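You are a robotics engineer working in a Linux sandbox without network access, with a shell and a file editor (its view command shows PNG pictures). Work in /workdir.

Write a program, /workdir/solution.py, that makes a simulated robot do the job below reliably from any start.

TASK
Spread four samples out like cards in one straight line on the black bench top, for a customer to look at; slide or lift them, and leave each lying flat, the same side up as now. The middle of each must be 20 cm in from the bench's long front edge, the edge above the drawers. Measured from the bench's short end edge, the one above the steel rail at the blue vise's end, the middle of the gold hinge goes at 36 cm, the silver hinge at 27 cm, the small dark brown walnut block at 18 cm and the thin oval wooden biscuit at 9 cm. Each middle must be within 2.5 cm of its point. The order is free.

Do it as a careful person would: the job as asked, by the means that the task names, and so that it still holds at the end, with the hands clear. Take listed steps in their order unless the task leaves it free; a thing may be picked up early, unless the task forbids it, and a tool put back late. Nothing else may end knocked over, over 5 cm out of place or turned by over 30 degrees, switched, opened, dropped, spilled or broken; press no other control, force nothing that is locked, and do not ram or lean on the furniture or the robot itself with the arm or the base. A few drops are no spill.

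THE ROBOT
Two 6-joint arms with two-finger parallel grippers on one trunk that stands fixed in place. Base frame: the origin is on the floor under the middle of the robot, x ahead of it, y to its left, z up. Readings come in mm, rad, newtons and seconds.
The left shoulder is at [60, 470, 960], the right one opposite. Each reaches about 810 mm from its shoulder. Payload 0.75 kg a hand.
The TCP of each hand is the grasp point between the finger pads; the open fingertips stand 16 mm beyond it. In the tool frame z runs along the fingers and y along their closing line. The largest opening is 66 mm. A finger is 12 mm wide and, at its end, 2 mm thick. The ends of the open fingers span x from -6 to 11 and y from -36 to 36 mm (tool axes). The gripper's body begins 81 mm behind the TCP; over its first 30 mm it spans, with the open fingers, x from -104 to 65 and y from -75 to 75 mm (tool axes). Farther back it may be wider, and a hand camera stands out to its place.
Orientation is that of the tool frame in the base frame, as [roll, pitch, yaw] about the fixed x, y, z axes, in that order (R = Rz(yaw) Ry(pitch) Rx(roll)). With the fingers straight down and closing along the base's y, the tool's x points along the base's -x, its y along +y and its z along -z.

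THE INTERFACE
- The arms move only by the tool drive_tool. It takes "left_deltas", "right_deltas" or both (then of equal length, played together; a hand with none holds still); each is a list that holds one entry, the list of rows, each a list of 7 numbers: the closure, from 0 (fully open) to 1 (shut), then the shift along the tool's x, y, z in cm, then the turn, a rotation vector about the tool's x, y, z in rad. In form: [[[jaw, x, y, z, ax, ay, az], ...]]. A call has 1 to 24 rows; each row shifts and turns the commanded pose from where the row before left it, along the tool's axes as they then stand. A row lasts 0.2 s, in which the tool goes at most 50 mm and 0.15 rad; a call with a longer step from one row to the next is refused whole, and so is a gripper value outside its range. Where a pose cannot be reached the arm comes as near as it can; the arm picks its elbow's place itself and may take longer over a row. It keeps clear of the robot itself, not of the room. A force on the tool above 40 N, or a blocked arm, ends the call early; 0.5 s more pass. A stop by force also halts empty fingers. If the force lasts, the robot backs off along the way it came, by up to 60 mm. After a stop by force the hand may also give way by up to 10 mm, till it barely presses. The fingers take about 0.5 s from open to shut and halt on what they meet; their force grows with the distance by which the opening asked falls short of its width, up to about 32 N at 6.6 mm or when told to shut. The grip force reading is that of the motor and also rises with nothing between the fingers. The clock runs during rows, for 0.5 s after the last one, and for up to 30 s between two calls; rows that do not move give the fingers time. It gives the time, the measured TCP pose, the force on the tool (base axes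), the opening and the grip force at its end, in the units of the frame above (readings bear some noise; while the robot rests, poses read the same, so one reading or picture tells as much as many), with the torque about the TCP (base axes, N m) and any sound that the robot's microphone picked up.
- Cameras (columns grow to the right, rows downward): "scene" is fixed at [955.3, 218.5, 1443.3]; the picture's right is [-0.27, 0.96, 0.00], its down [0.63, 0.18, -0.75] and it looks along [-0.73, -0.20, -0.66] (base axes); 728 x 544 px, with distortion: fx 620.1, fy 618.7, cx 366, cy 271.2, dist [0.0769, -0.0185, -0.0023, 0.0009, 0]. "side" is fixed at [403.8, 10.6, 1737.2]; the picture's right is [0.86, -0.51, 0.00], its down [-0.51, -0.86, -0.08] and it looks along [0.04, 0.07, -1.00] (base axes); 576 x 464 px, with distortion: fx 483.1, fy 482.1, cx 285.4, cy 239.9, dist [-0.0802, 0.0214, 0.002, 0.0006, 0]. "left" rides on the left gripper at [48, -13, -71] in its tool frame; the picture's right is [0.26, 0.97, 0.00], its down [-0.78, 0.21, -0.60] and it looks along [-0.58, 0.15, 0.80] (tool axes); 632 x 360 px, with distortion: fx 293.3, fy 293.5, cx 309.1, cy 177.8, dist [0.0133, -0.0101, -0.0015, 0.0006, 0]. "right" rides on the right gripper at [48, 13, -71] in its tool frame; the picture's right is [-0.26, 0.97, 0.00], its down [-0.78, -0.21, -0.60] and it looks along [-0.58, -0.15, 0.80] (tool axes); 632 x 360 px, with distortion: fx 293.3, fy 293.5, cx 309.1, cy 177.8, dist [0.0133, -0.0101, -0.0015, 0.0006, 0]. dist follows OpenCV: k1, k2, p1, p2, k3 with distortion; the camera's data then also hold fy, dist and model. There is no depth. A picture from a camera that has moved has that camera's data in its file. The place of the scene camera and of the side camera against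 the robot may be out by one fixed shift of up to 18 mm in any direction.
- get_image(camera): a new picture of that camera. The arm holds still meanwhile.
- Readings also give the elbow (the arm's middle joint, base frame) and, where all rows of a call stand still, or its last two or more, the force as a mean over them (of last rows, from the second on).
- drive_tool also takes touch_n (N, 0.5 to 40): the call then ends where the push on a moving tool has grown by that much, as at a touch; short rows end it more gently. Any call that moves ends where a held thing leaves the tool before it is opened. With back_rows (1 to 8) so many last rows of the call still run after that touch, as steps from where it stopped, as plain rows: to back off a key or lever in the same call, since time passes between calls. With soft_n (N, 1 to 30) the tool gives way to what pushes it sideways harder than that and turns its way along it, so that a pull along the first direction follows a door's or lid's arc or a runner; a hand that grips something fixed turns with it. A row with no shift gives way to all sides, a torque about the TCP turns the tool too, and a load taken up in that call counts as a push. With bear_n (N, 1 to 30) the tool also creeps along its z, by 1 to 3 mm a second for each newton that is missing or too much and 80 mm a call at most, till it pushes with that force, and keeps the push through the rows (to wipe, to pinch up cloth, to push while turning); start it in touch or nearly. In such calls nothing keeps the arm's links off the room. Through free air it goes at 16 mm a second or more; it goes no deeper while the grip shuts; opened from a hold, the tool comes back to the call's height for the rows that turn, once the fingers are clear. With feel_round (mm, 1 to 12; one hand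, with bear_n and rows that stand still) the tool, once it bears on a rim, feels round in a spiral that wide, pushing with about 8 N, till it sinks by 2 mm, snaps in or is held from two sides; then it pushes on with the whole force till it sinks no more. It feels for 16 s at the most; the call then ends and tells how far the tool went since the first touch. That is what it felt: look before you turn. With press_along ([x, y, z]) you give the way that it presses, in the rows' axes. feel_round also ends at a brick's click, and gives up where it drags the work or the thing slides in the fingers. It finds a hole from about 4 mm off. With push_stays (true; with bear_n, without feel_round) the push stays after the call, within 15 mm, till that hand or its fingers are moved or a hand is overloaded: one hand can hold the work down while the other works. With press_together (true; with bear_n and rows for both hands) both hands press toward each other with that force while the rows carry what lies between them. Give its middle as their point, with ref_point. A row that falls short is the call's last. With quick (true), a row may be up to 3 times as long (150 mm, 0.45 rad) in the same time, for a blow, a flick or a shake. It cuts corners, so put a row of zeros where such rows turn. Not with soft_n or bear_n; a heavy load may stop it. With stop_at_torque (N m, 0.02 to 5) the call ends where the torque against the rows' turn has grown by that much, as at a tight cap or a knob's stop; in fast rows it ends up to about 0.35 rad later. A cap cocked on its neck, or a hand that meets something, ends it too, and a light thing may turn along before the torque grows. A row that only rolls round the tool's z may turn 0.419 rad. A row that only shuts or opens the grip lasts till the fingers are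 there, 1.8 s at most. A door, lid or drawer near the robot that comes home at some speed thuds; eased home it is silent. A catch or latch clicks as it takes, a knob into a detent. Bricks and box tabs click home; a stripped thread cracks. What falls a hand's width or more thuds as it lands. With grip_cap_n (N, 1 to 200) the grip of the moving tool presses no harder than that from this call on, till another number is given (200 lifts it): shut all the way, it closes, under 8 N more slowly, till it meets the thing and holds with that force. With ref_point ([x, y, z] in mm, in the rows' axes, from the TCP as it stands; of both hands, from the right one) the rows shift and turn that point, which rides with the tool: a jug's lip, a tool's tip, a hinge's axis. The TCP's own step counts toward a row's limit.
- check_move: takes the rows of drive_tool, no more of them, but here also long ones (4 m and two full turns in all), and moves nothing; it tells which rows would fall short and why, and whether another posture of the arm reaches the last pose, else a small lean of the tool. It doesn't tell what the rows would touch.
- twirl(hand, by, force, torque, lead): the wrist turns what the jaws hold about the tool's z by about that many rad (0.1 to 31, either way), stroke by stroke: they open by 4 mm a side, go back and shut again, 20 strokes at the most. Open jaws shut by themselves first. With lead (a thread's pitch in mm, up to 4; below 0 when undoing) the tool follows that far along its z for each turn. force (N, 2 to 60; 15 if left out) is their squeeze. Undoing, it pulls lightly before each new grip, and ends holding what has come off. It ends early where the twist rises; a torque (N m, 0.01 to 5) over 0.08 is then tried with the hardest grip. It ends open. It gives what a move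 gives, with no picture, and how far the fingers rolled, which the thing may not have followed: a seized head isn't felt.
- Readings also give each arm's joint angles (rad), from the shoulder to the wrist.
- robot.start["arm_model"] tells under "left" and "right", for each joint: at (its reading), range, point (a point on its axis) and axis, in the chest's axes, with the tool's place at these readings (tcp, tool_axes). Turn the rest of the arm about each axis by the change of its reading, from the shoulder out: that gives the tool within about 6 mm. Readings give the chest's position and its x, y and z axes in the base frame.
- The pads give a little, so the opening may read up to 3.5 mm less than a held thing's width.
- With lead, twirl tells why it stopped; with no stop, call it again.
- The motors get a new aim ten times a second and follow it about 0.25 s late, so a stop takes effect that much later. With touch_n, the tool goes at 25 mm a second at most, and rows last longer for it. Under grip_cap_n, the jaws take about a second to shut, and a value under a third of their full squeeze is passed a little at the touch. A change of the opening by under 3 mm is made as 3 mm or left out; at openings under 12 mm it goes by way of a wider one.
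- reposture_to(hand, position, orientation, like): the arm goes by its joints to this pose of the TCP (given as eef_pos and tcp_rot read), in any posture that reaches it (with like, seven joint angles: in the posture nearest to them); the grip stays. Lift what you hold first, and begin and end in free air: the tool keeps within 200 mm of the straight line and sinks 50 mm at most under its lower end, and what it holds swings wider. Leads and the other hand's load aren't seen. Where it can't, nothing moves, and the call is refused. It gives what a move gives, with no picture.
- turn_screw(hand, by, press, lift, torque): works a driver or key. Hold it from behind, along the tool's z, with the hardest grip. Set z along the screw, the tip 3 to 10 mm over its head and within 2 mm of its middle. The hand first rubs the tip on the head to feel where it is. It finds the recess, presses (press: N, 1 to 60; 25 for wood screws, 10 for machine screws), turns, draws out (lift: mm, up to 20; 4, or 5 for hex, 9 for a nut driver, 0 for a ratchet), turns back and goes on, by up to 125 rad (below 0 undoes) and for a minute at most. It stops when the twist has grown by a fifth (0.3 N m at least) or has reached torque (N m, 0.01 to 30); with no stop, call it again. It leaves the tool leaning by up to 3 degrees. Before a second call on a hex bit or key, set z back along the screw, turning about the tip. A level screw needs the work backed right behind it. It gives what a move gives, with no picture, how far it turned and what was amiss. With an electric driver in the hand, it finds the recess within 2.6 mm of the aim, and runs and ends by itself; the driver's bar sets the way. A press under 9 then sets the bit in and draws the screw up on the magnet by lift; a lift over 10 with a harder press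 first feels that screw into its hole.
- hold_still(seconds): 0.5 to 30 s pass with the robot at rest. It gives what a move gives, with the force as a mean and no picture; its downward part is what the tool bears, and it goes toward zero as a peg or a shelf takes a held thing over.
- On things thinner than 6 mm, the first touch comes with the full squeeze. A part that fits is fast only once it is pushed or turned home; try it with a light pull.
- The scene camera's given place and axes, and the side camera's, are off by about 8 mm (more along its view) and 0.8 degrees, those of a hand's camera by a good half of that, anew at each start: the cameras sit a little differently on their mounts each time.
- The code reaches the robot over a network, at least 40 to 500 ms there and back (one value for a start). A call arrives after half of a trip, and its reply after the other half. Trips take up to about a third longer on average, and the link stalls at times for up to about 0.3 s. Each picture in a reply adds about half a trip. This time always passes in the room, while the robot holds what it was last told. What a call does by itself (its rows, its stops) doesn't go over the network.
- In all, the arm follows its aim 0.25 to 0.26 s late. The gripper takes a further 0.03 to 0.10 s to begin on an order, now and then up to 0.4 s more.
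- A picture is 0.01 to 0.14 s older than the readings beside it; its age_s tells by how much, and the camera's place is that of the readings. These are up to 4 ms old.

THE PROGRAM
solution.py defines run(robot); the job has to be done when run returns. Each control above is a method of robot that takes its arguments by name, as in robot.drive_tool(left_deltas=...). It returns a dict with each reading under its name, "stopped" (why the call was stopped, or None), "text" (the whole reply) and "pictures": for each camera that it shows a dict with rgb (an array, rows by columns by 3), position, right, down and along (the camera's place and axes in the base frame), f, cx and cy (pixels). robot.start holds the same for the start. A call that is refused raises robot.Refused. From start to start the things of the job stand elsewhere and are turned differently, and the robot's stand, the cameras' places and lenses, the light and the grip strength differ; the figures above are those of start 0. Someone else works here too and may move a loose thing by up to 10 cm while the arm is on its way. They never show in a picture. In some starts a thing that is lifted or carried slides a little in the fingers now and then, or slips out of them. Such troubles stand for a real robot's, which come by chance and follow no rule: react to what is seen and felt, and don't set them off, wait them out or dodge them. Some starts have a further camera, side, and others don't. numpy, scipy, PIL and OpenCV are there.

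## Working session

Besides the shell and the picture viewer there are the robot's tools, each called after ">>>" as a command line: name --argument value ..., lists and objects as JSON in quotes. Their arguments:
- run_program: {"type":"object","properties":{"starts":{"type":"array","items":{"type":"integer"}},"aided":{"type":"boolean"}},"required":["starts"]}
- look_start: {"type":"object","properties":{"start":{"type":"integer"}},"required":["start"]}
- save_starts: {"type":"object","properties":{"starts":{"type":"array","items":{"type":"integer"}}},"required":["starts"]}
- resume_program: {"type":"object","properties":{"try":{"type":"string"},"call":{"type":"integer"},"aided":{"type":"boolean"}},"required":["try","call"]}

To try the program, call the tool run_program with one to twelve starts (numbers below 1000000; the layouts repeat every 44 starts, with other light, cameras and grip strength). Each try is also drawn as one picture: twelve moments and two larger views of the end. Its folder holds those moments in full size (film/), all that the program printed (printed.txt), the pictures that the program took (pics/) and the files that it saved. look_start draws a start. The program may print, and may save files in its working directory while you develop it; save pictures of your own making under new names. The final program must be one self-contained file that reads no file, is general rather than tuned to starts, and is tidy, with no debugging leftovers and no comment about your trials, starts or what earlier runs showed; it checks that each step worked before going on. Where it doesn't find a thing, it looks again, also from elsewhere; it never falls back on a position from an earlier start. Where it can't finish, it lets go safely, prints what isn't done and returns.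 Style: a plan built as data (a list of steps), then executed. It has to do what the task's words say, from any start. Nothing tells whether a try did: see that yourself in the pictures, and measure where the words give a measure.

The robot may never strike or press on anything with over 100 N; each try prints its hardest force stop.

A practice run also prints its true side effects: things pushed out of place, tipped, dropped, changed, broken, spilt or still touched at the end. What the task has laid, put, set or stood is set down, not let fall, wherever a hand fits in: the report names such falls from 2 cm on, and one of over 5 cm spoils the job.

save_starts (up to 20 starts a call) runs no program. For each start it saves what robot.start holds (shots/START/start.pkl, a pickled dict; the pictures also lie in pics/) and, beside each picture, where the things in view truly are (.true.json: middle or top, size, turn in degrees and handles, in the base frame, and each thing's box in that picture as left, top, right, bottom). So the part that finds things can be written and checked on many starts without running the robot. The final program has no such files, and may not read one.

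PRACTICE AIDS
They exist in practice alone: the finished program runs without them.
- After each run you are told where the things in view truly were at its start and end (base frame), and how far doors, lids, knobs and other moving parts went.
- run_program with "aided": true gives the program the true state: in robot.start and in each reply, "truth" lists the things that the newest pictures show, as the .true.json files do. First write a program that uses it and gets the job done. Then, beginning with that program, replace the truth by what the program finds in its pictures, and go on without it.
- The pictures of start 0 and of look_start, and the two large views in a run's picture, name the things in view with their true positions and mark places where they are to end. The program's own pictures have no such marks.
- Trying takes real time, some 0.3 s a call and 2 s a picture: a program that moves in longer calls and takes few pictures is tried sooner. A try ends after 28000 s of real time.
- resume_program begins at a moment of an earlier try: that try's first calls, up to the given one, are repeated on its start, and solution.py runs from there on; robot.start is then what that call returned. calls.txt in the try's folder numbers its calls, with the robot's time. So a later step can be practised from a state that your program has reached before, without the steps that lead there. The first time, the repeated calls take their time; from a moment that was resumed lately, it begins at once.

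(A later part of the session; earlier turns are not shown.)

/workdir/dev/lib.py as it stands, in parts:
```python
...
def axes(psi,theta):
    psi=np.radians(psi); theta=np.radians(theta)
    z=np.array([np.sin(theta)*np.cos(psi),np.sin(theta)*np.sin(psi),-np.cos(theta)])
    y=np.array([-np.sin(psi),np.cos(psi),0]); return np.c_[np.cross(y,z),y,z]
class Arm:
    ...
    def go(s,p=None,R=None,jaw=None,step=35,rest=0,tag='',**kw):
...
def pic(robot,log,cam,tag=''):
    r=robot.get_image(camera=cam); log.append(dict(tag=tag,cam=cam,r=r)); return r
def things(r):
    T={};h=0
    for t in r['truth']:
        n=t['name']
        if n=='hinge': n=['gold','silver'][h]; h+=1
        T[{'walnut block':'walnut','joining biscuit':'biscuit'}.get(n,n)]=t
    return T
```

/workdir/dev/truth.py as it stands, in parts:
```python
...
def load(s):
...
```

```bash
cd /workdir; cat dev/lib.py; cat dev/truth.py; cat dev/t1.py; cat dev/showlog.py; cat runs/005_start1/solution.py
```

```text
import numpy as np, pickle
from scipy.spatial.transform import Rotation as Rot
U=np.array([1,1,0])/2**.5; V=np.array([1,-1,0])/2**.5
def axes(psi,theta):
    psi=np.radians(psi); theta=np.radians(theta)
    z=np.array([np.sin(theta)*np.cos(psi),np.sin(theta)*np.sin(psi),-np.cos(theta)])
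    y=np.array([-np.sin(psi),np.cos(psi),0]); return np.c_[np.cross(y,z),y,z]
class Arm:
    def __init__(s,robot,hand,log):
        s.robot=robot; s.hand=hand; s.log=log; s.read(robot.start); s.cp=s.p.copy(); s.cR=s.R.copy(); s.jaw=0
    def read(s,r):
        s.r=r; h=s.hand
        s.p=np.array(r[h+'_eef_pos']); s.R=Rot.from_euler('xyz',r[h+'_tcp_rot']).as_matrix(); s.f=np.array(r[h+'_force']); s.gap=r[h+'_finger_gap']; s.q=np.array(r[h+'_joint angles'])
    def go(s,p=None,R=None,jaw=None,step=35,rest=0,tag='',**kw):
        p=s.cp if p is None else np.array(p,float); R=s.cR if R is None else R; jaw=s.jaw if jaw is None else jaw
        rv=Rot.from_matrix(s.cR.T@R).as_rotvec()
        n=int(max(1,np.ceil(np.linalg.norm(p-s.cp)/step),np.ceil(np.linalg.norm(rv)/0.12)))
        rows=[];Rk=s.cR
        for k in range(n):
            rows.append([jaw,*(Rk.T@(p-s.cp)/n/10),*(rv/n)]); Rk=Rk@Rot.from_rotvec(rv/n).as_matrix()
        rows+= [[jaw,0,0,0,0,0,0]]*rest
        for i in range(0,len(rows),24):
            r=s.robot.drive_tool(**{s.hand+'_deltas':[[[float(x) for x in w] for w in rows[i:i+24]]]},**kw)
        s.cp=p.copy(); s.cR=R.copy(); s.jaw=jaw; s.read(r)
        s.log.append(dict(tag=tag,hand=s.hand,cp=s.cp,cR=s.cR,r=r))
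        print(f"{tag:10s} t={r['time']:.1f} cmd {np.round(p,1)} err {np.round(s.p-p,1)} rot {np.round(np.degrees(Rot.from_matrix(s.R@R.T).as_rotvec()),1)} F {s.f} gap {s.gap} gf {r[s.hand+'_gripper_force']} stop {r['stopped']} pics {list(r.get('pictures',{}))}")
        return r
def pic(robot,log,cam,tag=''):
    r=robot.get_image(camera=cam); log.append(dict(tag=tag,cam=cam,r=r)); return r
def things(r):
    T={};h=0
    for t in r['truth']:
        n=t['name']
        if n=='hinge': n=['gold','silver'][h]; h+=1
        T[{'walnut block':'walnut','joining biscuit':'biscuit'}.get(n,n)]=t
    return T
import pickle, json, glob, os, numpy as np
U=np.array([1,1])/2**.5; V=np.array([1,-1])/2**.5
def load(s):
    st=pickle.load(open(f'/workdir/shots/{s}/start.pkl','rb'))
    T={}
    for f in sorted(glob.glob(f'/workdir/shots/{s}/pics/*.true.json')):
        h=0
        for t in json.load(open(f))['things']:
            n=t['name']
            if n=='hinge': n=['gold','silver'][h]; h+=1
            n={'walnut block':'walnut','joining biscuit':'biscuit'}.get(n,n)
            T.setdefault(n,dict(t,boxes={}))
            if 'box' in t: T[n]['boxes'][os.path.basename(f)[4:-10]]=t['box']
    piv=np.array(T['vise crank']['pivot'][:2])
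    C=piv-140*U-360*V
    C=np.round(C/35.355)*35.355
    return st,T,C
if __name__=='__main__':
  for s in range(44):
    if not os.path.exists(f'/workdir/shots/{s}'): continue
    st,T,C=load(s)
    o=f'{s:2d} C {np.round(C)} '
    for n in ['gold','silver','walnut','biscuit']:
        p=np.array(T[n]['centre'][:2]); q=p-C
        o+=f' {n[0]} ({q@U:4.0f},{q@V:4.0f}) dL {np.hypot(*(p-[60,470])):4.0f} |'
    o+=' goals dL '+str([int(np.hypot(*(C+u*U+200*V-[60,470]))) for u in (360,270,180,90)])
    print(o)
import sys,pickle,time; sys.path.insert(0,'/workdir/dev')
from vis1 import *
np.set_printoptions(precision=1,suppress=True,linewidth=200)
for d in sys.argv[1:]:
    log=pickle.load(open(f'/workdir/runs/{d}/log.pkl','rb'))
    E=[e for e in log if 'cam' in e]
    P=[Picture(e['cam'],e['r']['pictures'][e['cam']]) for e in E]
    t=time.time()
    S=[P[i] for i in (6,7,0,1,2,3,4,5)]
    for p in S: p.find_spots()
    done=[S[0]]
    for p in S[1:]:
        n=locate(p,merge(done,1 if len(done)<3 else 2)); print(p.name,len(p.spot_rays),p.n0,n,end=' | '); done.append(p)
    for p in done: p.find_spots()
    adjust(done); M=merge(done,2); print('\n',d,len(M),round(time.time()-t,1))
    for p in done: print('  ',p.name,np.degrees(p.fix[:3]),p.fix[3:],len(nearest(p.spots(),M,1.5)[0]))
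    last={'left':P[5].fix.copy(),'right':P[4].fix.copy()}
    for e,p in list(zip(E,P))[8:36]:
        if p.name!='left': continue
        p.fix=last['left']*[1,1,1,.5,.5,.5]; p.find_spots(); n=locate(p,M,40)
        if n>15: last['left']=p.fix.copy()
        print(f"  {e['tag']:15s}",len(p.spot_rays),p.n0,n,np.degrees(p.fix[:3]),p.fix[3:])
import sys,pickle,cv2,numpy as np
ims=[]
cols=int(sys.argv[1]); sc=float(sys.argv[2])
for spec in sys.argv[3:]:
    d,pat=spec.split(':',1); mx=99
    if ':' in pat: pat,mx=pat.split(':'); mx=int(mx)
    log=pickle.load(open(f'/workdir/runs/{d}/log.pkl','rb')); k=0
    for e in log:
        if 'cam' in e and any(p in e['tag']+' '+e['cam'] for p in pat.split(',')) and k<mx:
            im=e['r']['pictures'][e['cam']]['rgb'][:,:,::-1]; im=cv2.resize(im,(int(632*sc),int(360*sc)),interpolation=cv2.INTER_AREA); k+=1
            cv2.putText(im,d[4:]+' '+e['tag']+' '+e['cam'],(5,int(350*sc)),0,0.55,(0,255,255),1); ims.append(im)
while len(ims)%cols: ims.append(np.zeros_like(ims[0]))
cv2.imwrite('/workdir/dev/m1.png',np.vstack([np.hstack(ims[i:i+cols]) for i in range(0,len(ims),cols)]))
import sys, os, itertools, cv2
sys.path.insert(0,'/workdir/dev')
from lib import *
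Z=np.array([0,0,1.])
SIZE={'gold':(61,76,2),'silver':(61,76,2),'walnut':(30,75,16),'biscuit':(60,22,4)}
GOAL={'gold':360,'silver':270,'walnut':180,'biscuit':90}
def corners(n,yaw):
    a,b,_=SIZE[n]; c,s=np.cos(yaw),np.sin(yaw)
    return np.array([[1,1],[-1,1],[-1,-1],[1,-1]])*[a/2,b/2]@np.array([[c,s],[-s,c]])
def clearance(n,S,pts):
    out=np.full(pts.shape[:-1],1e3)
    for m,(p,y) in S.items():
        if m==n: continue
        d=(p+corners(m,y))[:,None]-corners(n,S[n][1])[None]; d=d.reshape(-1,2)
        ang=np.r_[np.arange(4)*np.pi/2+y,np.arange(4)*np.pi/2+S[n][1],np.arange(16)*np.pi/8]
        N=np.c_[np.cos(ang),np.sin(ang)]
        out=np.minimum(out,(pts@N.T-(d@N.T).max(0)).max(-1))
    return out
def route(n,S,goal,C):
    a=S[n][0]
    W=np.array([C[:2]+u*U[:2]+v*V[:2] for u in range(30,470,15) for v in range(40,226,15)]+[(a+goal)/2])
    t=np.linspace(0,1,25)[None,:,None]
    P=np.concatenate([a+(W[:,None]-a)*t,W[:,None]+(goal-W[:,None])*t],1)
    c=clearance(n,S,P); ds=np.linalg.norm(np.diff(P,axis=1),axis=2)
    cost=(ds*(1+np.maximum(0,18-c[:,1:])**2/10)).sum(1); cost[:-1]+=15
    cost[c.min(1)<min(c[0,0]-1,3)]=np.inf
    i=np.argmin(cost)
    return cost[i],([goal] if i==len(W)-1 else [W[i],goal])
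def run(robot):
    log=[]
    try: job(robot,log)
    finally: pickle.dump(log,open('log.pkl','wb'))
def job(robot,log):
    L=Arm(robot,'left',log); Rr=Arm(robot,'right',log)
    log.append(dict(tag='start',r=robot.start))
    T=things(robot.start)
    C=np.array(T['vise crank']['pivot'])-140*U-360*V; C=np.round(C/35.355)*35.355; C[2]=860
    log.append(dict(tag='C',C=C))
    S={}
    def look(cam,tag):
        r=pic(robot,log,cam,tag); T=things(r)
        hs=[t for t in r['truth'] if t['name']=='hinge']
        for n in SIZE:
            if n not in T or (n in('gold','silver') and len(hs)<2): continue
            y=np.radians(T[n]['yaw']); p=np.array(T[n]['centre'][:2])
            if n in('gold','silver'): p=p-13.5*np.array([np.cos(y),np.sin(y)])
            if n in S and n!=tag.split()[0] and np.linalg.norm(S[n][0]-p)>5: print('!!! MOVED',n,uv(S[n][0]),uv(p),np.degrees(S[n][1]),T[n]['yaw'],tag)
            S[n]=(p,y)
        log[-1].update(S=dict(S),p=L.p,R=L.R)
    uv=lambda p: np.round([(p[:2]-C[:2])@U[:2],(p[:2]-C[:2])@V[:2]],1)
    Rr.go([300,-110,1110],axes(45,0),tag='RA'); L.go([330,260,1110],axes(-45,0),tag='LA')
    for c in ('right','left'): look(c,'A')
    Rr.go([340,-220,1110],axes(60,5),tag='RB'); L.go([430,340,1110],axes(-65,0),tag='LB')
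    for c in ('right','left'): look(c,'B')
    Rr.go([220,-250,1120],axes(45,15),tag='RC'); L.go([300,330,1090],axes(-45,15),tag='LC')
    for c in ('right','left','scene','side'): look(c,'C')
    G={n:(C+GOAL[n]*U+200*V)[:2] for n in GOAL}
    for it in range(7):
        todo=[n for n in GOAL if np.linalg.norm(S[n][0]-G[n])>8]
        if not todo: break
        best=(np.inf,)
        for order in itertools.permutations(todo):
            s=dict(S); tot=0; first=None
            for n in order:
                c,path=route(n,s,G[n],C); tot+=c; first=first or (n,path); s[n]=(G[n],s[n][1])
            if tot<best[0]: best=(tot,*first)
        if len(best)==1: print('no plan'); break
        _,n,path=best; p0,yaw=S[n]
        print('==',n,uv(p0),[uv(w) for w in path],best[0])
        d=G[n]-[60,470]; psi=np.degrees(np.arctan2(d[1],d[0])); hd=np.r_[d/np.linalg.norm(d),0]
        off=np.zeros(2)
        if n in('gold','silver'):
            a=np.array([np.cos(yaw),np.sin(yaw)]); off=-a*17*np.sign(a@hd[:2])
        if n=='walnut': off=-3*(path[0]-p0)/np.linalg.norm(path[0]-p0)
        for th in range(25,43):
            R=axes(psi,th); tip=lambda q: q-R@[6,0,16]
            if max(np.linalg.norm(tip(np.r_[w+off,860])-200*R[:,2]-[60,470,960]) for w in [p0]+path)<560: break
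        print('theta',th,'psi',psi)
        g=np.r_[p0+off,860+SIZE[n][2]]
        L.go(tip(g+Z*110-hd*70),R,jaw=1,tag='high'); look('left',n+' high')
        L.go(tip(g+Z*45-hd*25),R,tag='view'); look('left',n+' view')
        if np.linalg.norm(S[n][0]-p0)>5: print('!!! MOVED',n,uv(p0),uv(S[n][0]),np.degrees(yaw),np.degrees(S[n][1])); L.go(tip(g+Z*110-hd*70),tag='high'); look('scene','x'); continue
        L.go(tip(g+Z*12),tag='hover')
        for k in range(3):
            e=tip(g)-L.p; e[2]=0
            if np.linalg.norm(e)<1.5: break
            L.go(L.cp+e,tag='hoverc')
        look('left',n+' hover')
        if np.linalg.norm(S[n][0]-p0)>5: print('!!! MOVED',n,uv(p0),uv(S[n][0]),np.degrees(yaw),np.degrees(S[n][1])); L.go(tip(g+Z*110-hd*70),tag='high'); look('scene','x'); continue
        bear=dict(bear_n=4,press_along=[float(x) for x in R.T@-Z])
        L.go(L.cp+Z*(tip(g)[2]+3-L.p[2]),step=8,tag='down')
        L.go(rest=5,tag='bear',**bear)
        print('   touch dz',L.p[2]-tip(g)[2],'dxy',np.round(L.p[:2]-tip(g)[:2],1),'q',L.q)
        look('left',n+' press'); print('   at',uv(S[n][0]))
        for w in path:
            L.go(L.cp+np.r_[tip(np.r_[w+off,0])[:2]-L.p[:2],0],step=10,tag='drag',**bear)
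        for k in range(2):
            e=tip(np.r_[G[n]+off,0])-L.p; e[2]=0
            if np.linalg.norm(e)<2: break
            L.go(L.cp+e,step=5,tag='dragc',**bear)
        look('left',n+' end'); print('   end',uv(S[n][0]),np.degrees(S[n][1]-yaw),'tip',uv(L.p+R@[6,0,16]-np.r_[off,0]),'q',L.q)
        L.go(L.cp+Z*70,step=15,tag='up')
        p=L.p+Z*20
        r=robot.reposture_to(hand='left',position=[float(x) for x in p],orientation=[float(x) for x in Rot.from_matrix(R).as_euler('xyz')],like=[float(x) for x in L.q]); L.cp=p; L.read(r)
        L.go(tip(np.r_[G[n],970]-hd*110),tag='after'); look('left',n+' after'); look('scene',n+' after')
        print('   after',uv(S[n][0]),np.degrees(S[n][1]-yaw))
    L.go([300,330,1090],axes(-45,15),tag='LC')
    for c in ('right','left','scene','side'): look(c,'E')
    print('FINAL',{n:uv(S[n][0]) for n in S})
```

View /workdir/start0/pics/000_scene.png

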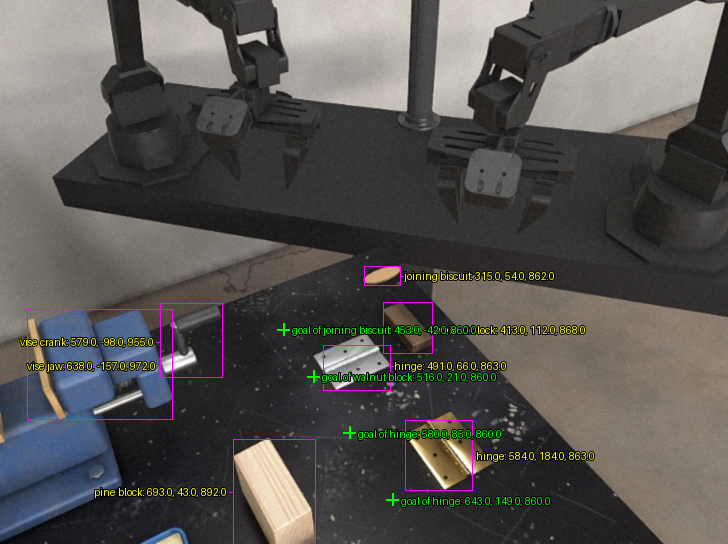

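```bash
cd /workdir; python dev/showlog.py 3 1 "005_start1:A ,B ,C :8" "005_start6:A :2" "005_start14:A :2"; python dev/truth.py
```

```text
 0 C [247.  35.]  g ( 343, 133) dL  597 | s ( 194, 151) dL  591 | w ( 171,  63) dL  503 | b (  61,  35) dL  488 | goals dL [666, 646, 639, 645]
 1 C [212.   0.]  g ( 301, 175) dL  620 | s ( 264,  70) dL  511 | w ( 180,  29) dL  471 | b ( 114,  32) dL  485 | goals dL [654, 641, 641, 653]
 2 C [247. -35.]  g ( 355, 148) dL  651 | s ( 276,  59) dL  551 | w ( 115,  48) dL  549 | b (  10, 130) dL  656 | goals dL [703, 691, 691, 702]
 3 C [212.   0.]  g ( 298, 184) dL  628 | s ( 274,  89) dL  531 | w ( 234,  20) dL  460 | b ( 165,  63) dL  506 | goals dL [654, 641, 641, 653]
 4 C [283.   0.]  g ( 369, 143) dL  662 | s ( 252,  71) dL  566 | w (  84,  43) dL  541 | b (  46, 137) dL  640 | goals dL [714, 696, 689, 695]
 5 C [247.  35.]  g ( 343, 148) dL  612 | s ( 248,  97) dL  542 | w ( 122,  91) dL  534 | b (  39,  35) dL  494 | goals dL [666, 646, 639, 645]
 6 C [247. -35.]  g ( 371, 113) dL  621 | s ( 259,  99) dL  590 | w ( 172,  74) dL  566 | b (  19,  45) dL  573 | goals dL [703, 691, 691, 702]
 7 C [247. -35.]  g ( 355, 117) dL  620 | s ( 241,  86) dL  577 | w ( 121,  55) dL  555 | b (  88, 126) dL  631 | goals dL [703, 691, 691, 702]
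 8 C [247.  35.]  g ( 338, 122) dL  585 | s ( 227, 117) dL  560 | w (  98, 161) dL  606 | b (  48,  87) dL  542 | goals dL [666, 646, 639, 645]
 9 C [283.  71.]  g ( 334, 123) dL  601 | s ( 261,  70) dL  528 | w ( 139,  81) dL  521 | b (  45,  85) dL  531 | goals dL [681, 656, 642, 640]
10 C [283.  71.]  g ( 321, 158) dL  629 | s ( 202, 152) dL  597 | w ( 175,  80) dL  522 | b (  64, 137) dL  580 | goals dL [681, 656, 642, 640]
11 C [247.  35.]  g ( 320, 158) dL  615 | s ( 279,  71) dL  522 | w ( 161,  58) dL  498 | b (  26, 148) dL  607 | goals dL [666, 646, 639, 645]
12 C [212.  71.]  g ( 355, 111) dL  533 | s ( 257,  73) dL  470 | w ( 181, 126) dL  516 | b (  98,  74) dL  470 | goals dL [618, 597, 589, 595]
13 C [247.  35.]  g ( 352, 131) dL  598 | s ( 254,  76) dL  522 | w ( 130,  51) dL  493 | b (  57, 118) dL  570 | goals dL [666, 646, 639, 645]
14 C [247.  35.]  g ( 338, 111) dL  575 | s ( 271,  95) dL  543 | w ( 180, 122) dL  561 | b ( 119,  37) dL  481 | goals dL [666, 646, 639, 645]
15 C [212.   0.]  g ( 362, 113) dL  570 | s ( 237,  96) dL  536 | w ( 172,  30) dL  472 | b (  55, 100) dL  566 | goals dL [654, 641, 641, 653]
16 C [247.  35.]  g ( 373, 122) dL  595 | s ( 264,  90) dL  538 | w ( 169,  47) dL  487 | b (  69,  67) dL  518 | goals dL [666, 646, 639, 645]
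17 C [247. 106.]  g ( 353, 137) dL  574 | s ( 229, 111) dL  512 | w (  93, 160) dL  550 | b (  77,  28) dL  421 | goals dL [635, 607, 592, 590]
18 C [212.  71.]  g ( 360, 140) dL  562 | s ( 255,  87) dL  483 | w ( 113,  18) dL  413 | b (  46, 102) dL  509 | goals dL [618, 597, 589, 595]
19 C [247.  35.]  g ( 369, 105) dL  579 | s ( 260,  63) dL  510 | w ( 115,  17) dL  461 | b (  38,  23) dL  483 | goals dL [666, 646, 639, 645]
20 C [283.  71.]  g ( 351, 130) dL  613 | s ( 279,  81) dL  543 | w ( 161, 119) dL  560 | b (  13, 100) dL  552 | goals dL [681, 656, 642, 640]
21 C [212.  -0.]  g ( 357, 115) dL  571 | s ( 255, 105) dL  546 | w (  77,  90) dL  550 | b (  16, 141) dL  617 | goals dL [654, 641, 641, 653]
22 C [247.  35.]  g ( 357, 129) dL  597 | s ( 241,  93) dL  536 | w ( 142,  66) dL  507 | b (  14, 130) dL  592 | goals dL [666, 646, 639, 645]
23 C [283.   0.]  g ( 354, 149) dL  663 | s ( 262, 113) dL  609 | w ( 124, 141) dL  633 | b (   9,  27) dL  543 | goals dL [714, 696, 689, 695]
24 C [212.  -0.]  g ( 362,  90) dL  548 | s ( 266,  66) dL  508 | w ( 163,  22) dL  466 | b (  19,  71) dL  551 | goals dL [654, 641, 641, 653]
25 C [212.  -0.]  g ( 365, 124) dL  581 | s ( 247,  82) dL  522 | w (  92, 110) dL  566 | b (  29, 110) dL  583 | goals dL [654, 641, 641, 653]
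26 C [212.  -0.]  g ( 369, 124) dL  582 | s ( 205, 126) dL  566 | w ( 138,  54) dL  502 | b (  42,  65) dL  537 | goals dL [654, 641, 641, 653]
27 C [247.  35.]  g ( 371, 114) dL  588 | s ( 208, 107) dL  548 | w ( 118,  68) dL  511 | b (  14, 154) dL  615 | goals dL [666, 646, 639, 645]
28 C [283.  71.]  g ( 349, 112) dL  596 | s ( 258,  64) dL  522 | w ( 169,  58) dL  500 | b (  85,  99) dL  540 | goals dL [681, 656, 642, 640]
29 C [212.  71.]  g ( 282, 139) dL  540 | s ( 190, 101) dL  491 | w ( 102, 212) dL  606 | b (  27, 172) dL  581 | goals dL [618, 597, 589, 595]
30 C [212.  71.]  g ( 348, 140) dL  557 | s ( 211, 134) dL  525 | w ( 115, 194) dL  587 | b (  13,  51) dL  469 | goals dL [618, 597, 589, 595]
31 C [247. -35.]  g ( 324, 151) dL  648 | s ( 269,  74) dL  566 | w ( 142, 123) dL  619 | b (  29,  95) dL  617 | goals dL [703, 691, 691, 702]
32 C [247.  35.]  g ( 351, 122) dL  589 | s ( 279,  91) dL  541 | w ( 181, 131) dL  571 | b ( 155,  52) dL  493 | goals dL [666, 646, 639, 645]
33 C [212.  -0.]  g ( 369, 136) dL  593 | s ( 305,  64) dL  510 | w ( 119, 111) dL  561 | b (  42,  89) dL  559 | goals dL [654, 641, 641, 653]
34 C [283.  71.]  g ( 375, 130) dL  622 | s ( 282,  59) dL  523 | w (  96, 160) dL  600 | b (  22,  34) dL  485 | goals dL [681, 656, 642, 640]
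35 C [247. -35.]  g ( 337, 115) dL  615 | s ( 236,  74) dL  564 | w ( 112, 186) dL  685 | b (  47,  68) dL  585 | goals dL [703, 691, 691, 702]
36 C [212.  71.]  g ( 318, 159) dL  567 | s ( 226,  80) dL  472 | w ( 140, 127) dL  518 | b (  83,  23) dL  423 | goals dL [618, 597, 589, 595]
37 C [212.  -0.]  g ( 339, 105) dL  556 | s ( 167, 130) dL  573 | w ( 131,  62) dL  511 | b (  14, 206) dL  680 | goals dL [654, 641, 641, 653]
38 C [212.  -0.]  g ( 342, 143) dL  594 | s ( 241,  98) dL  538 | w (  87,  60) dL  519 | b (  56, 130) dL  594 | goals dL [654, 641, 641, 653]
39 C [212.  -0.]  g ( 338,  93) dL  545 | s ( 262,  79) dL  520 | w ( 118, 160) dL  610 | b (  85,  41) dL  501 | goals dL [654, 641, 641, 653]
```

View /workdir/dev/m1.png

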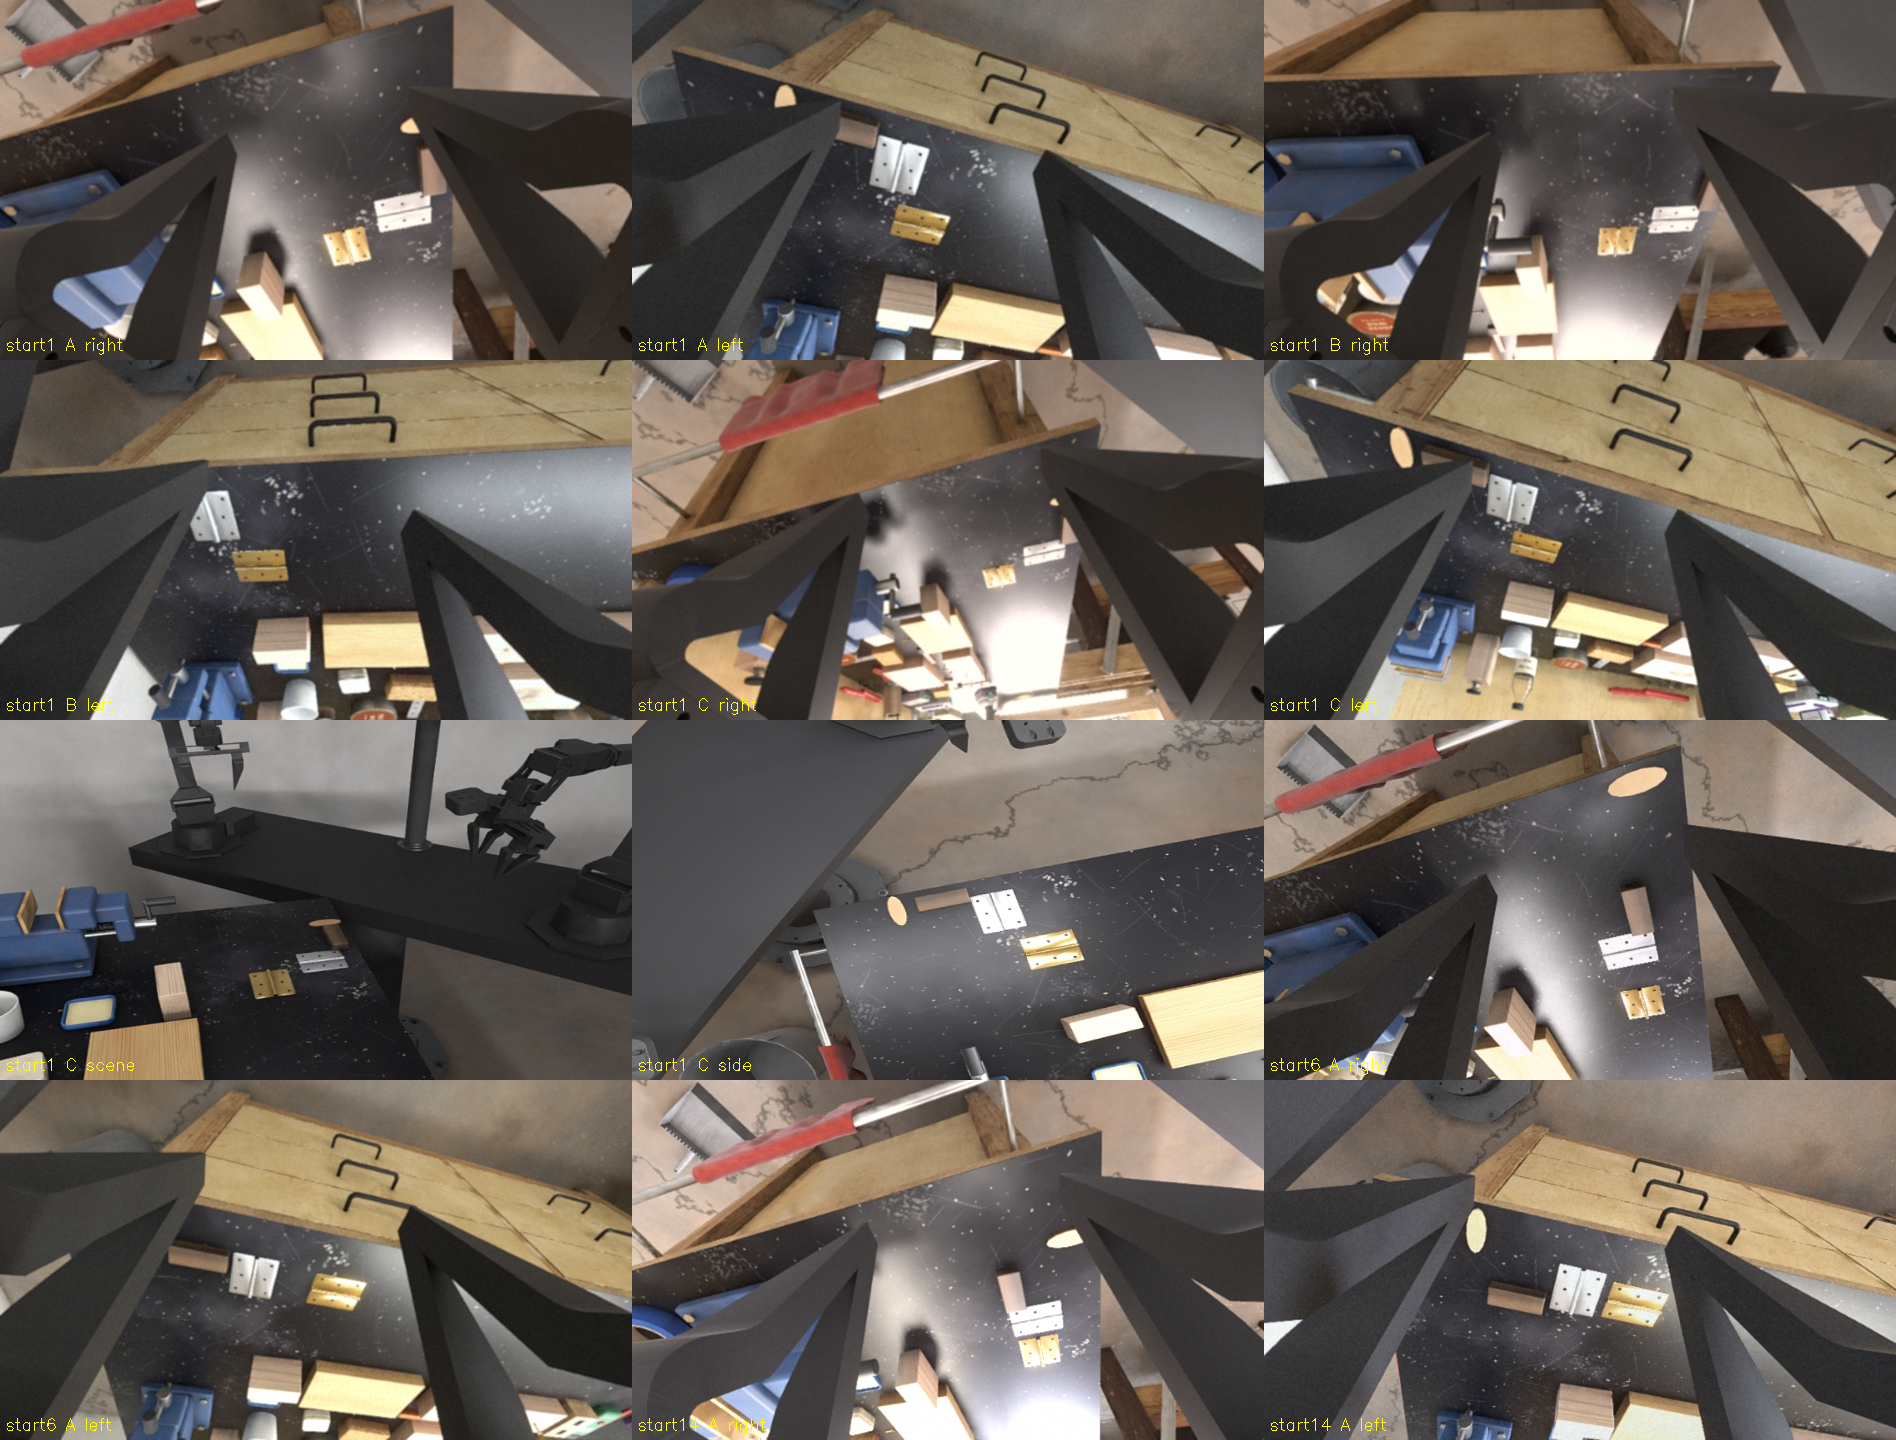

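```bash
cd /workdir; python dev/t1.py 005_start1 005_start6 005_start14 2>&1 | cut -c1-150; python - <<'E'
import pickle,numpy as np
st=pickle.load(open('shots/0/start.pkl','rb'))
print(st.keys())
for h in ('left',):
    m=st['arm_model'][h]
    print(m)
E
```

```text
side 350 117 166 | right 169 95 120 | left 201 108 113 | right 155 99 106 | left 231 89 133 | right 80 59 65 | left 155 73 98 | 
 005_start1 310 1.4
   scene [-0.3 -0.8 -0.3] [-24.1  -6.4 -15.9] 254
   side [ 0.3 -0.3 -0.1] [-7.7  3.2  4.5] 270
   right [ 0.2  1.4 -0.8] [ 4.  -0.2 13.6] 136
   left [-1.4  0.5  1.4] [ 1.3  0.8 -4. ] 153
   right [ 0.6  1.  -1. ] [ 1.8 -0.2 12.5] 122
   left [-2.  -0.2  1.3] [ 1.8  1.7 -4.9] 166
   right [ 0.3  1.4 -1. ] [-1.1 -0.5 12.2] 69
   left [-2.   0.4  1.7] [ 1.9 -0.7 -3.7] 106
  gold high       152 115 117 [-1.9  1.1  2.3] [ 3.2  0.4 -2.5]
  gold view       86 66 63 [-1.9  1.   2.6] [ 3.4  0.5 -2.5]
  gold hover      48 36 39 [-1.9  0.9  2.6] [ 3.9  0.6 -2.4]
  gold press      37 25 27 [-1.9  0.9  2.6] [ 3.9  0.7 -2. ]
  gold end        30 23 22 [-2.1  0.7  2.4] [ 4.1 -0.1 -2.3]
  gold after      119 78 79 [-2.   0.9  2.4] [ 3.4  0.2 -2.3]
  silver high     133 114 115 [-1.6  1.2  2.6] [ 2.4  0.4 -3. ]
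  silver view     66 62 62 [-1.6  1.1  2.9] [ 3.   0.5 -2.5]
  silver hover    38 33 35 [-1.6  1.1  3. ] [ 3.3  0.9 -2.1]
  silver press    34 33 33 [-1.6  1.1  3. ] [ 3.4  1.1 -2.2]
  silver end      22 17 18 [-1.9  1.1  2.4] [ 3.2  0.5 -2.3]
  silver after    119 85 85 [-1.8  1.1  2.4] [ 2.6  0.5 -2.5]
  biscuit high    107 74 73 [-1.3  1.5  2.7] [ 1.3  0.8 -3. ]
  biscuit view    59 32 33 [-1.4  1.3  3.2] [ 1.8  1.  -3. ]
  biscuit hover   39 26 26 [-1.3  1.4  3.1] [ 3.   1.8 -2.1]
  biscuit press   40 24 25 [-1.3  1.4  3.2] [ 3.2  1.7 -2.5]
  biscuit end     34 32 33 [-1.5  1.6  2.4] [ 2.8  1.2 -1.9]
  biscuit after   78 70 70 [-1.5  1.5  2.4] [ 2.   1.2 -2.4]
  walnut high     138 99 99 [-1.5  1.4  2.5] [ 1.8  0.3 -2.8]
  walnut view     83 69 70 [-1.4  1.3  2.9] [ 2.4  1.2 -2.4]
  walnut hover    48 39 41 [-1.4  1.2  3.1] [ 2.3  1.1 -2.5]
  walnut press    40 31 32 [-1.4  1.1  3.1] [ 2.9  1.2 -2.6]
  walnut end      36 31 32 [-1.7  1.3  2.3] [ 2.7  0.8 -2.1]
  walnut after    102 74 77 [-1.6  1.3  2.4] [ 2.3  0.5 -2.4]
side 308 115 151 | right 223 88 150 | left 203 88 95 | right 239 100 146 | left 230 108 147 | right 120 70 85 | left 150 86 98 | 
 005_start6 294 1.3
   scene [ 0.1 -0.  -0.4] [ 6.4 18.6  3.5] 204
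   side [ 0.   0.4 -0.3] [ 5.3 14.  -1. ] 211
   right [-1.2  1.1 -2.2] [ 0.7 -2.3 -0.2] 169
   left [-1.5 -1.4 -0.2] [-1.4 -2.   0.4] 155
   right [-0.8  1.5 -2.2] [ 0.2 -1.2 -1.1] 186
   left [-1.2 -1.8 -0.2] [-2.4 -1.6  0.2] 181
   right [-0.7  1.6 -2.3] [ 0.7 -1.4 -2.7] 95
   left [-1.2 -1.7  0. ] [-1.5 -1.5  3.3] 99
  silver high     131 102 112 [-1.3 -1.   0.3] [-2.8  0.1  6.2]
  silver view     50 42 47 [-1.4 -1.2  0.2] [-2.8 -0.2  6.6]
  silver hover    15 11 11 [-1.5 -1.3  0.2] [-1.7 -0.4  5.8]
  silver press    17 9 9 [-0.9 -1.1  0.8] [-1.9 -2.6  6.6]
  silver end      26 21 21 [-1.4 -1.5  0.4] [-2.5  0.8  6. ]
  silver after    96 77 80 [-1.3 -1.5  0.4] [-1.2 -0.3  6.6]
  gold high       115 70 84 [-0.9 -1.7  0.5] [-1.   1.5  6.9]
  gold view       64 42 44 [-0.9 -1.8  0.6] [-1.   2.5  6. ]
  gold hover      29 16 17 [-0.9 -1.9  0.7] [-1.1  2.4  5.8]
  gold press      31 16 17 [-0.9 -1.9  0.6] [-1.1  2.7  5.9]
  gold end        26 12 15 [-1.1 -1.6  0.3] [-2.   2.6  6.1]
  gold after      87 55 55 [-1.2 -1.7  0.3] [-1.2  1.3  6.2]
  silver high     87 56 57 [-1.2 -1.5  0.4] [-1.9  1.   6. ]
  silver view     54 37 40 [-1.3 -1.4  0.4] [-2.2  1.   6.2]
  silver hover    21 11 13 [-1.3 -1.4  0.3] [-1.7  1.   6. ]
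  silver press    23 14 13 [-1.4 -1.5  0.2] [-1.8  1.2  5.7]
  silver end      22 12 14 [-1.4 -1.5  0.2] [-1.8  1.1  5.7]
  silver after    101 68 74 [-1.3 -1.5  0.4] [-1.7  0.3  6.2]
  walnut high     119 74 81 [-1.5 -1.2  0.3] [-2.3 -2.   6.6]
  walnut view     76 46 46 [-1.5 -1.3  0.4] [-2.8 -1.1  5.9]
  walnut hover    44 24 25 [-1.5 -1.3  0.4] [-1.9 -1.4  6.2]
  walnut press    49 22 24 [-1.5 -1.3  0.6] [-2.6 -1.4  5.9]
  walnut end      31 24 26 [-1.4 -1.2  0.4] [-2.2  0.4  6.2]
  walnut after    87 61 63 [-1.5 -1.3  0.4] [-1.7 -1.1  6.3]
side 350 118 131 | right 217 117 134 | left 292 72 113 | right 194 117 119 | left 316 74 146 | right 107 72 75 | left 224 75 110 | 
 005_start14 332 1.5
   scene [-0.9 -0.3  0.6] [-14.6  10.2   0.6] 189
   side [ 0.3  0.1 -0.1] [-14.3  -5.9  -8.2] 270
   right [-0.4 -0.  -1.6] [ 0.6 -4.5  2. ] 168
   left [-0.7  4.9 -1.7] [2.9 5.4 0.1] 203
   right [-0.1  0.3 -1.6] [ 1.9 -2.7  1.3] 148
   left [-1.8  4.2 -2. ] [ 1.   3.7 -1.8] 225
   right [ 0.   0.5 -1.6] [ 1.6 -4.3  0.9] 87
   left [-1.1  4.  -1.7] [ 1.   1.  -1.5] 141
  gold high       179 85 135 [-0.4  4.  -0.3] [ 1.3  6.  -1.8]
  gold view       80 66 66 [-0.3  3.9  0.1] [ 1.9  7.6 -1.2]
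  gold hover      52 35 35 [-0.2  3.9  0.2] [ 2.3  8.3 -0.9]
  gold press      37 26 26 [-0.1  3.9  0.3] [ 2.2  9.  -0.4]
  gold end        30 20 22 [-0.1  4.  -0.4] [ 2.2 11.  -0.5]
  gold after      121 88 87 [-0.4  4.1 -0.4] [ 2.4  8.3 -1.2]
  silver high     124 72 96 [ 0.4  4.1 -0. ] [ 3.5  7.4 -1.5]
  silver view     66 45 45 [0.6 4.  0.3] [ 3.7  8.7 -1. ]
  silver hover    25 13 14 [0.7 3.9 0.5] [ 4.2  9.2 -0.9]
  silver high     139 95 100 [ 0.4  4.1 -0.1] [ 3.5  7.4 -1.8]
  silver view     66 46 49 [0.6 4.  0.3] [ 3.9  8.6 -0.6]
  silver hover    27 14 14 [0.7 3.9 0.4] [ 4.7  9.1 -1.1]
  silver high     125 99 99 [ 0.5  4.1 -0.1] [ 3.4  7.3 -1.6]
  silver view     66 45 45 [0.6 3.9 0.3] [ 3.7  8.5 -1. ]
  silver hover    24 7 9 [0.7 3.9 0.4] [ 4.5  9.  -0.7]
  silver high     121 82 84 [ 0.5  4.1 -0.1] [ 3.4  7.2 -1.4]
  silver view     61 38 39 [0.6 4.1 0.3] [ 4.1  8.7 -0.6]
  silver hover    21 6 10 [0.6 4.  0.3] [ 4.4  9.4 -0.7]
  silver high     115 85 86 [ 0.5  4.1 -0.1] [ 3.4  7.5 -1.3]
  silver view     64 39 41 [0.6 4.  0.3] [ 3.8  8.5 -1. ]
  silver hover    26 6 5 [-0.1  1.4  3. ] [-17.3  28.1   8.2]
  silver high     125 83 86 [ 0.4  4.1 -0.1] [ 3.2  7.3 -1.4]
dict_keys(['stopped', 'text', 'time', 'left_eef_pos', 'left_tcp_rot', 'left_force', 'left_torque', 'left_finger_gap', 'left_gripper_force', 'left_joint angles', 'left_elbow', 'right_eef_pos', 'right_tcp_rot', 'right_force', 'right_torque', 'right_finger_gap', 'right_gripper_force', 'right_joint angles', 'right_elbow', 'chest position', 'chest axes', 'pictures', 'arm_model'])
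{'at': [0.7271, 0.2056, 0.0, 1.41546, 0.0014, 1.53397, 0.72571], 'range': [[-3.05433, 3.05433], [-1.81514, 1.22173], [0.0, 0.0], [0.03491, 3.10669], [-3.05433, 3.05433], [-1.8326, 2.19911], [-3.05433, 3.05433]], 'point': [[60.0, 470.0, -48.0], [60.0, 470.0, 0.0], [60.0, 470.0, 0.0], [149.3, 390.5, 281.5], [298.6, 257.8, 271.5], [373.2, 191.4, 266.4], [372.0, 192.2, 161.7]], 'axis': [[0.0, 0.0, -1.0], [0.6647, 0.7471, 0.0], [0.0, 0.0, 0.0], [0.6647, 0.7471, 0.0], [-0.7462, 0.6638, 0.0503], [0.6646, 0.7472, -0.0013], [0.011, -0.0079, 0.9999]], 'slides': [False, False, False, False, False, False, False], 'tcp': [371.1, 193.0, 66.7], 'tool_axes': [[-0.9999, 0.0004, 0.0102], [0.0005, 1.0, 0.0079], [-0.0102, 0.0079, -0.9999]]}
```

```bash
cd /workdir; cat > solution.py <<'E'
import sys, os, itertools, cv2
sys.path.insert(0,'/workdir/dev')
from lib import *
import lib, builtins
lib.print=lambda *a,**k:None
Z=np.array([0,0,1.])
SIZE={'gold':(61,76,2),'silver':(61,76,2),'walnut':(30,75,16),'biscuit':(60,22,4)}
def run(robot):
    log=[]
    try: job(robot,log)
    finally: pickle.dump(log,open('log.pkl','wb'))
def job(robot,log):
    L=Arm(robot,'left',log); Rr=Arm(robot,'right',log)
    log.append(dict(tag='start',r=robot.start))
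    T=things(robot.start)
    C=np.array(T['vise crank']['pivot'])-140*U-360*V; C=np.round(C/35.355)*35.355; C[2]=860
    log.append(dict(tag='C',C=C))
    S={}
    def look(cam,tag):
        last=[e for e in log if 'cam' not in e and 'r' in e][-1]['r']
        r=pic(robot,log,cam,tag); T=things(r)
        hs=[t for t in r['truth'] if t['name']=='hinge']
        for n in SIZE:
            if n not in T or (n in('gold','silver') and len(hs)<2): continue
            y=np.radians(T[n]['yaw']); p=np.array(T[n]['centre'][:2])
            if n in('gold','silver'): p=p-13.5*np.array([np.cos(y),np.sin(y)])
            if n in S and np.linalg.norm(S[n][0]-p)>5: print('MOVED',n,np.round(p-S[n][0]),round(np.degrees(y-S[n][1])),tag)
            S[n]=(p,y)
        log[-1].update(S=dict(S),readings={k:v for k,v in last.items() if k not in('pictures','truth')})
    Rr.go([300,-110,1110],axes(45,0),tag='RA'); L.go([330,260,1110],axes(-45,0),tag='LA')
    for c in ('right','left'): look(c,'A')
    Rr.go([380,-160,1090],axes(65,10),tag='RB'); L.go([430,300,1070],axes(-55,15),tag='LB')
    for c in ('right','left'): look(c,'B')
    Rr.go([250,-200,1120],axes(45,5),tag='RC'); L.go([300,330,1100],axes(-50,10),tag='LC')
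    for c in ('right','left','scene','side'): look(c,'C')
    for n in ('gold','silver','biscuit'):
        p=S[n][0]; d=p-[60,470]; psi=np.degrees(np.arctan2(d[1],d[0]))
        for th in range(25,43):
            R=axes(psi,th); tip=np.r_[p,860]-R@[6,0,16]
            if np.linalg.norm(tip-200*R[:,2]-[60,470,960])<550: break
        L.go(tip-R[:,2]*110,R,tag='view'); look('left',n+' view')
    for c in ('right','scene','side'): look(c,'biscuit view')
    L.go([300,330,1100],axes(-50,10),tag='LC')
    p=S['walnut'][0]
    R=axes(45,35); tip=np.r_[p,860]-R@[6,0,16]
    Rr.go(tip-R[:,2]*110+Z*40,R,tag='view');Rr.go(tip-R[:,2]*110,R,tag='view'); look('right','walnut view')
E
cp solution.py dev/collect2.py
```

```text
(no output)
```

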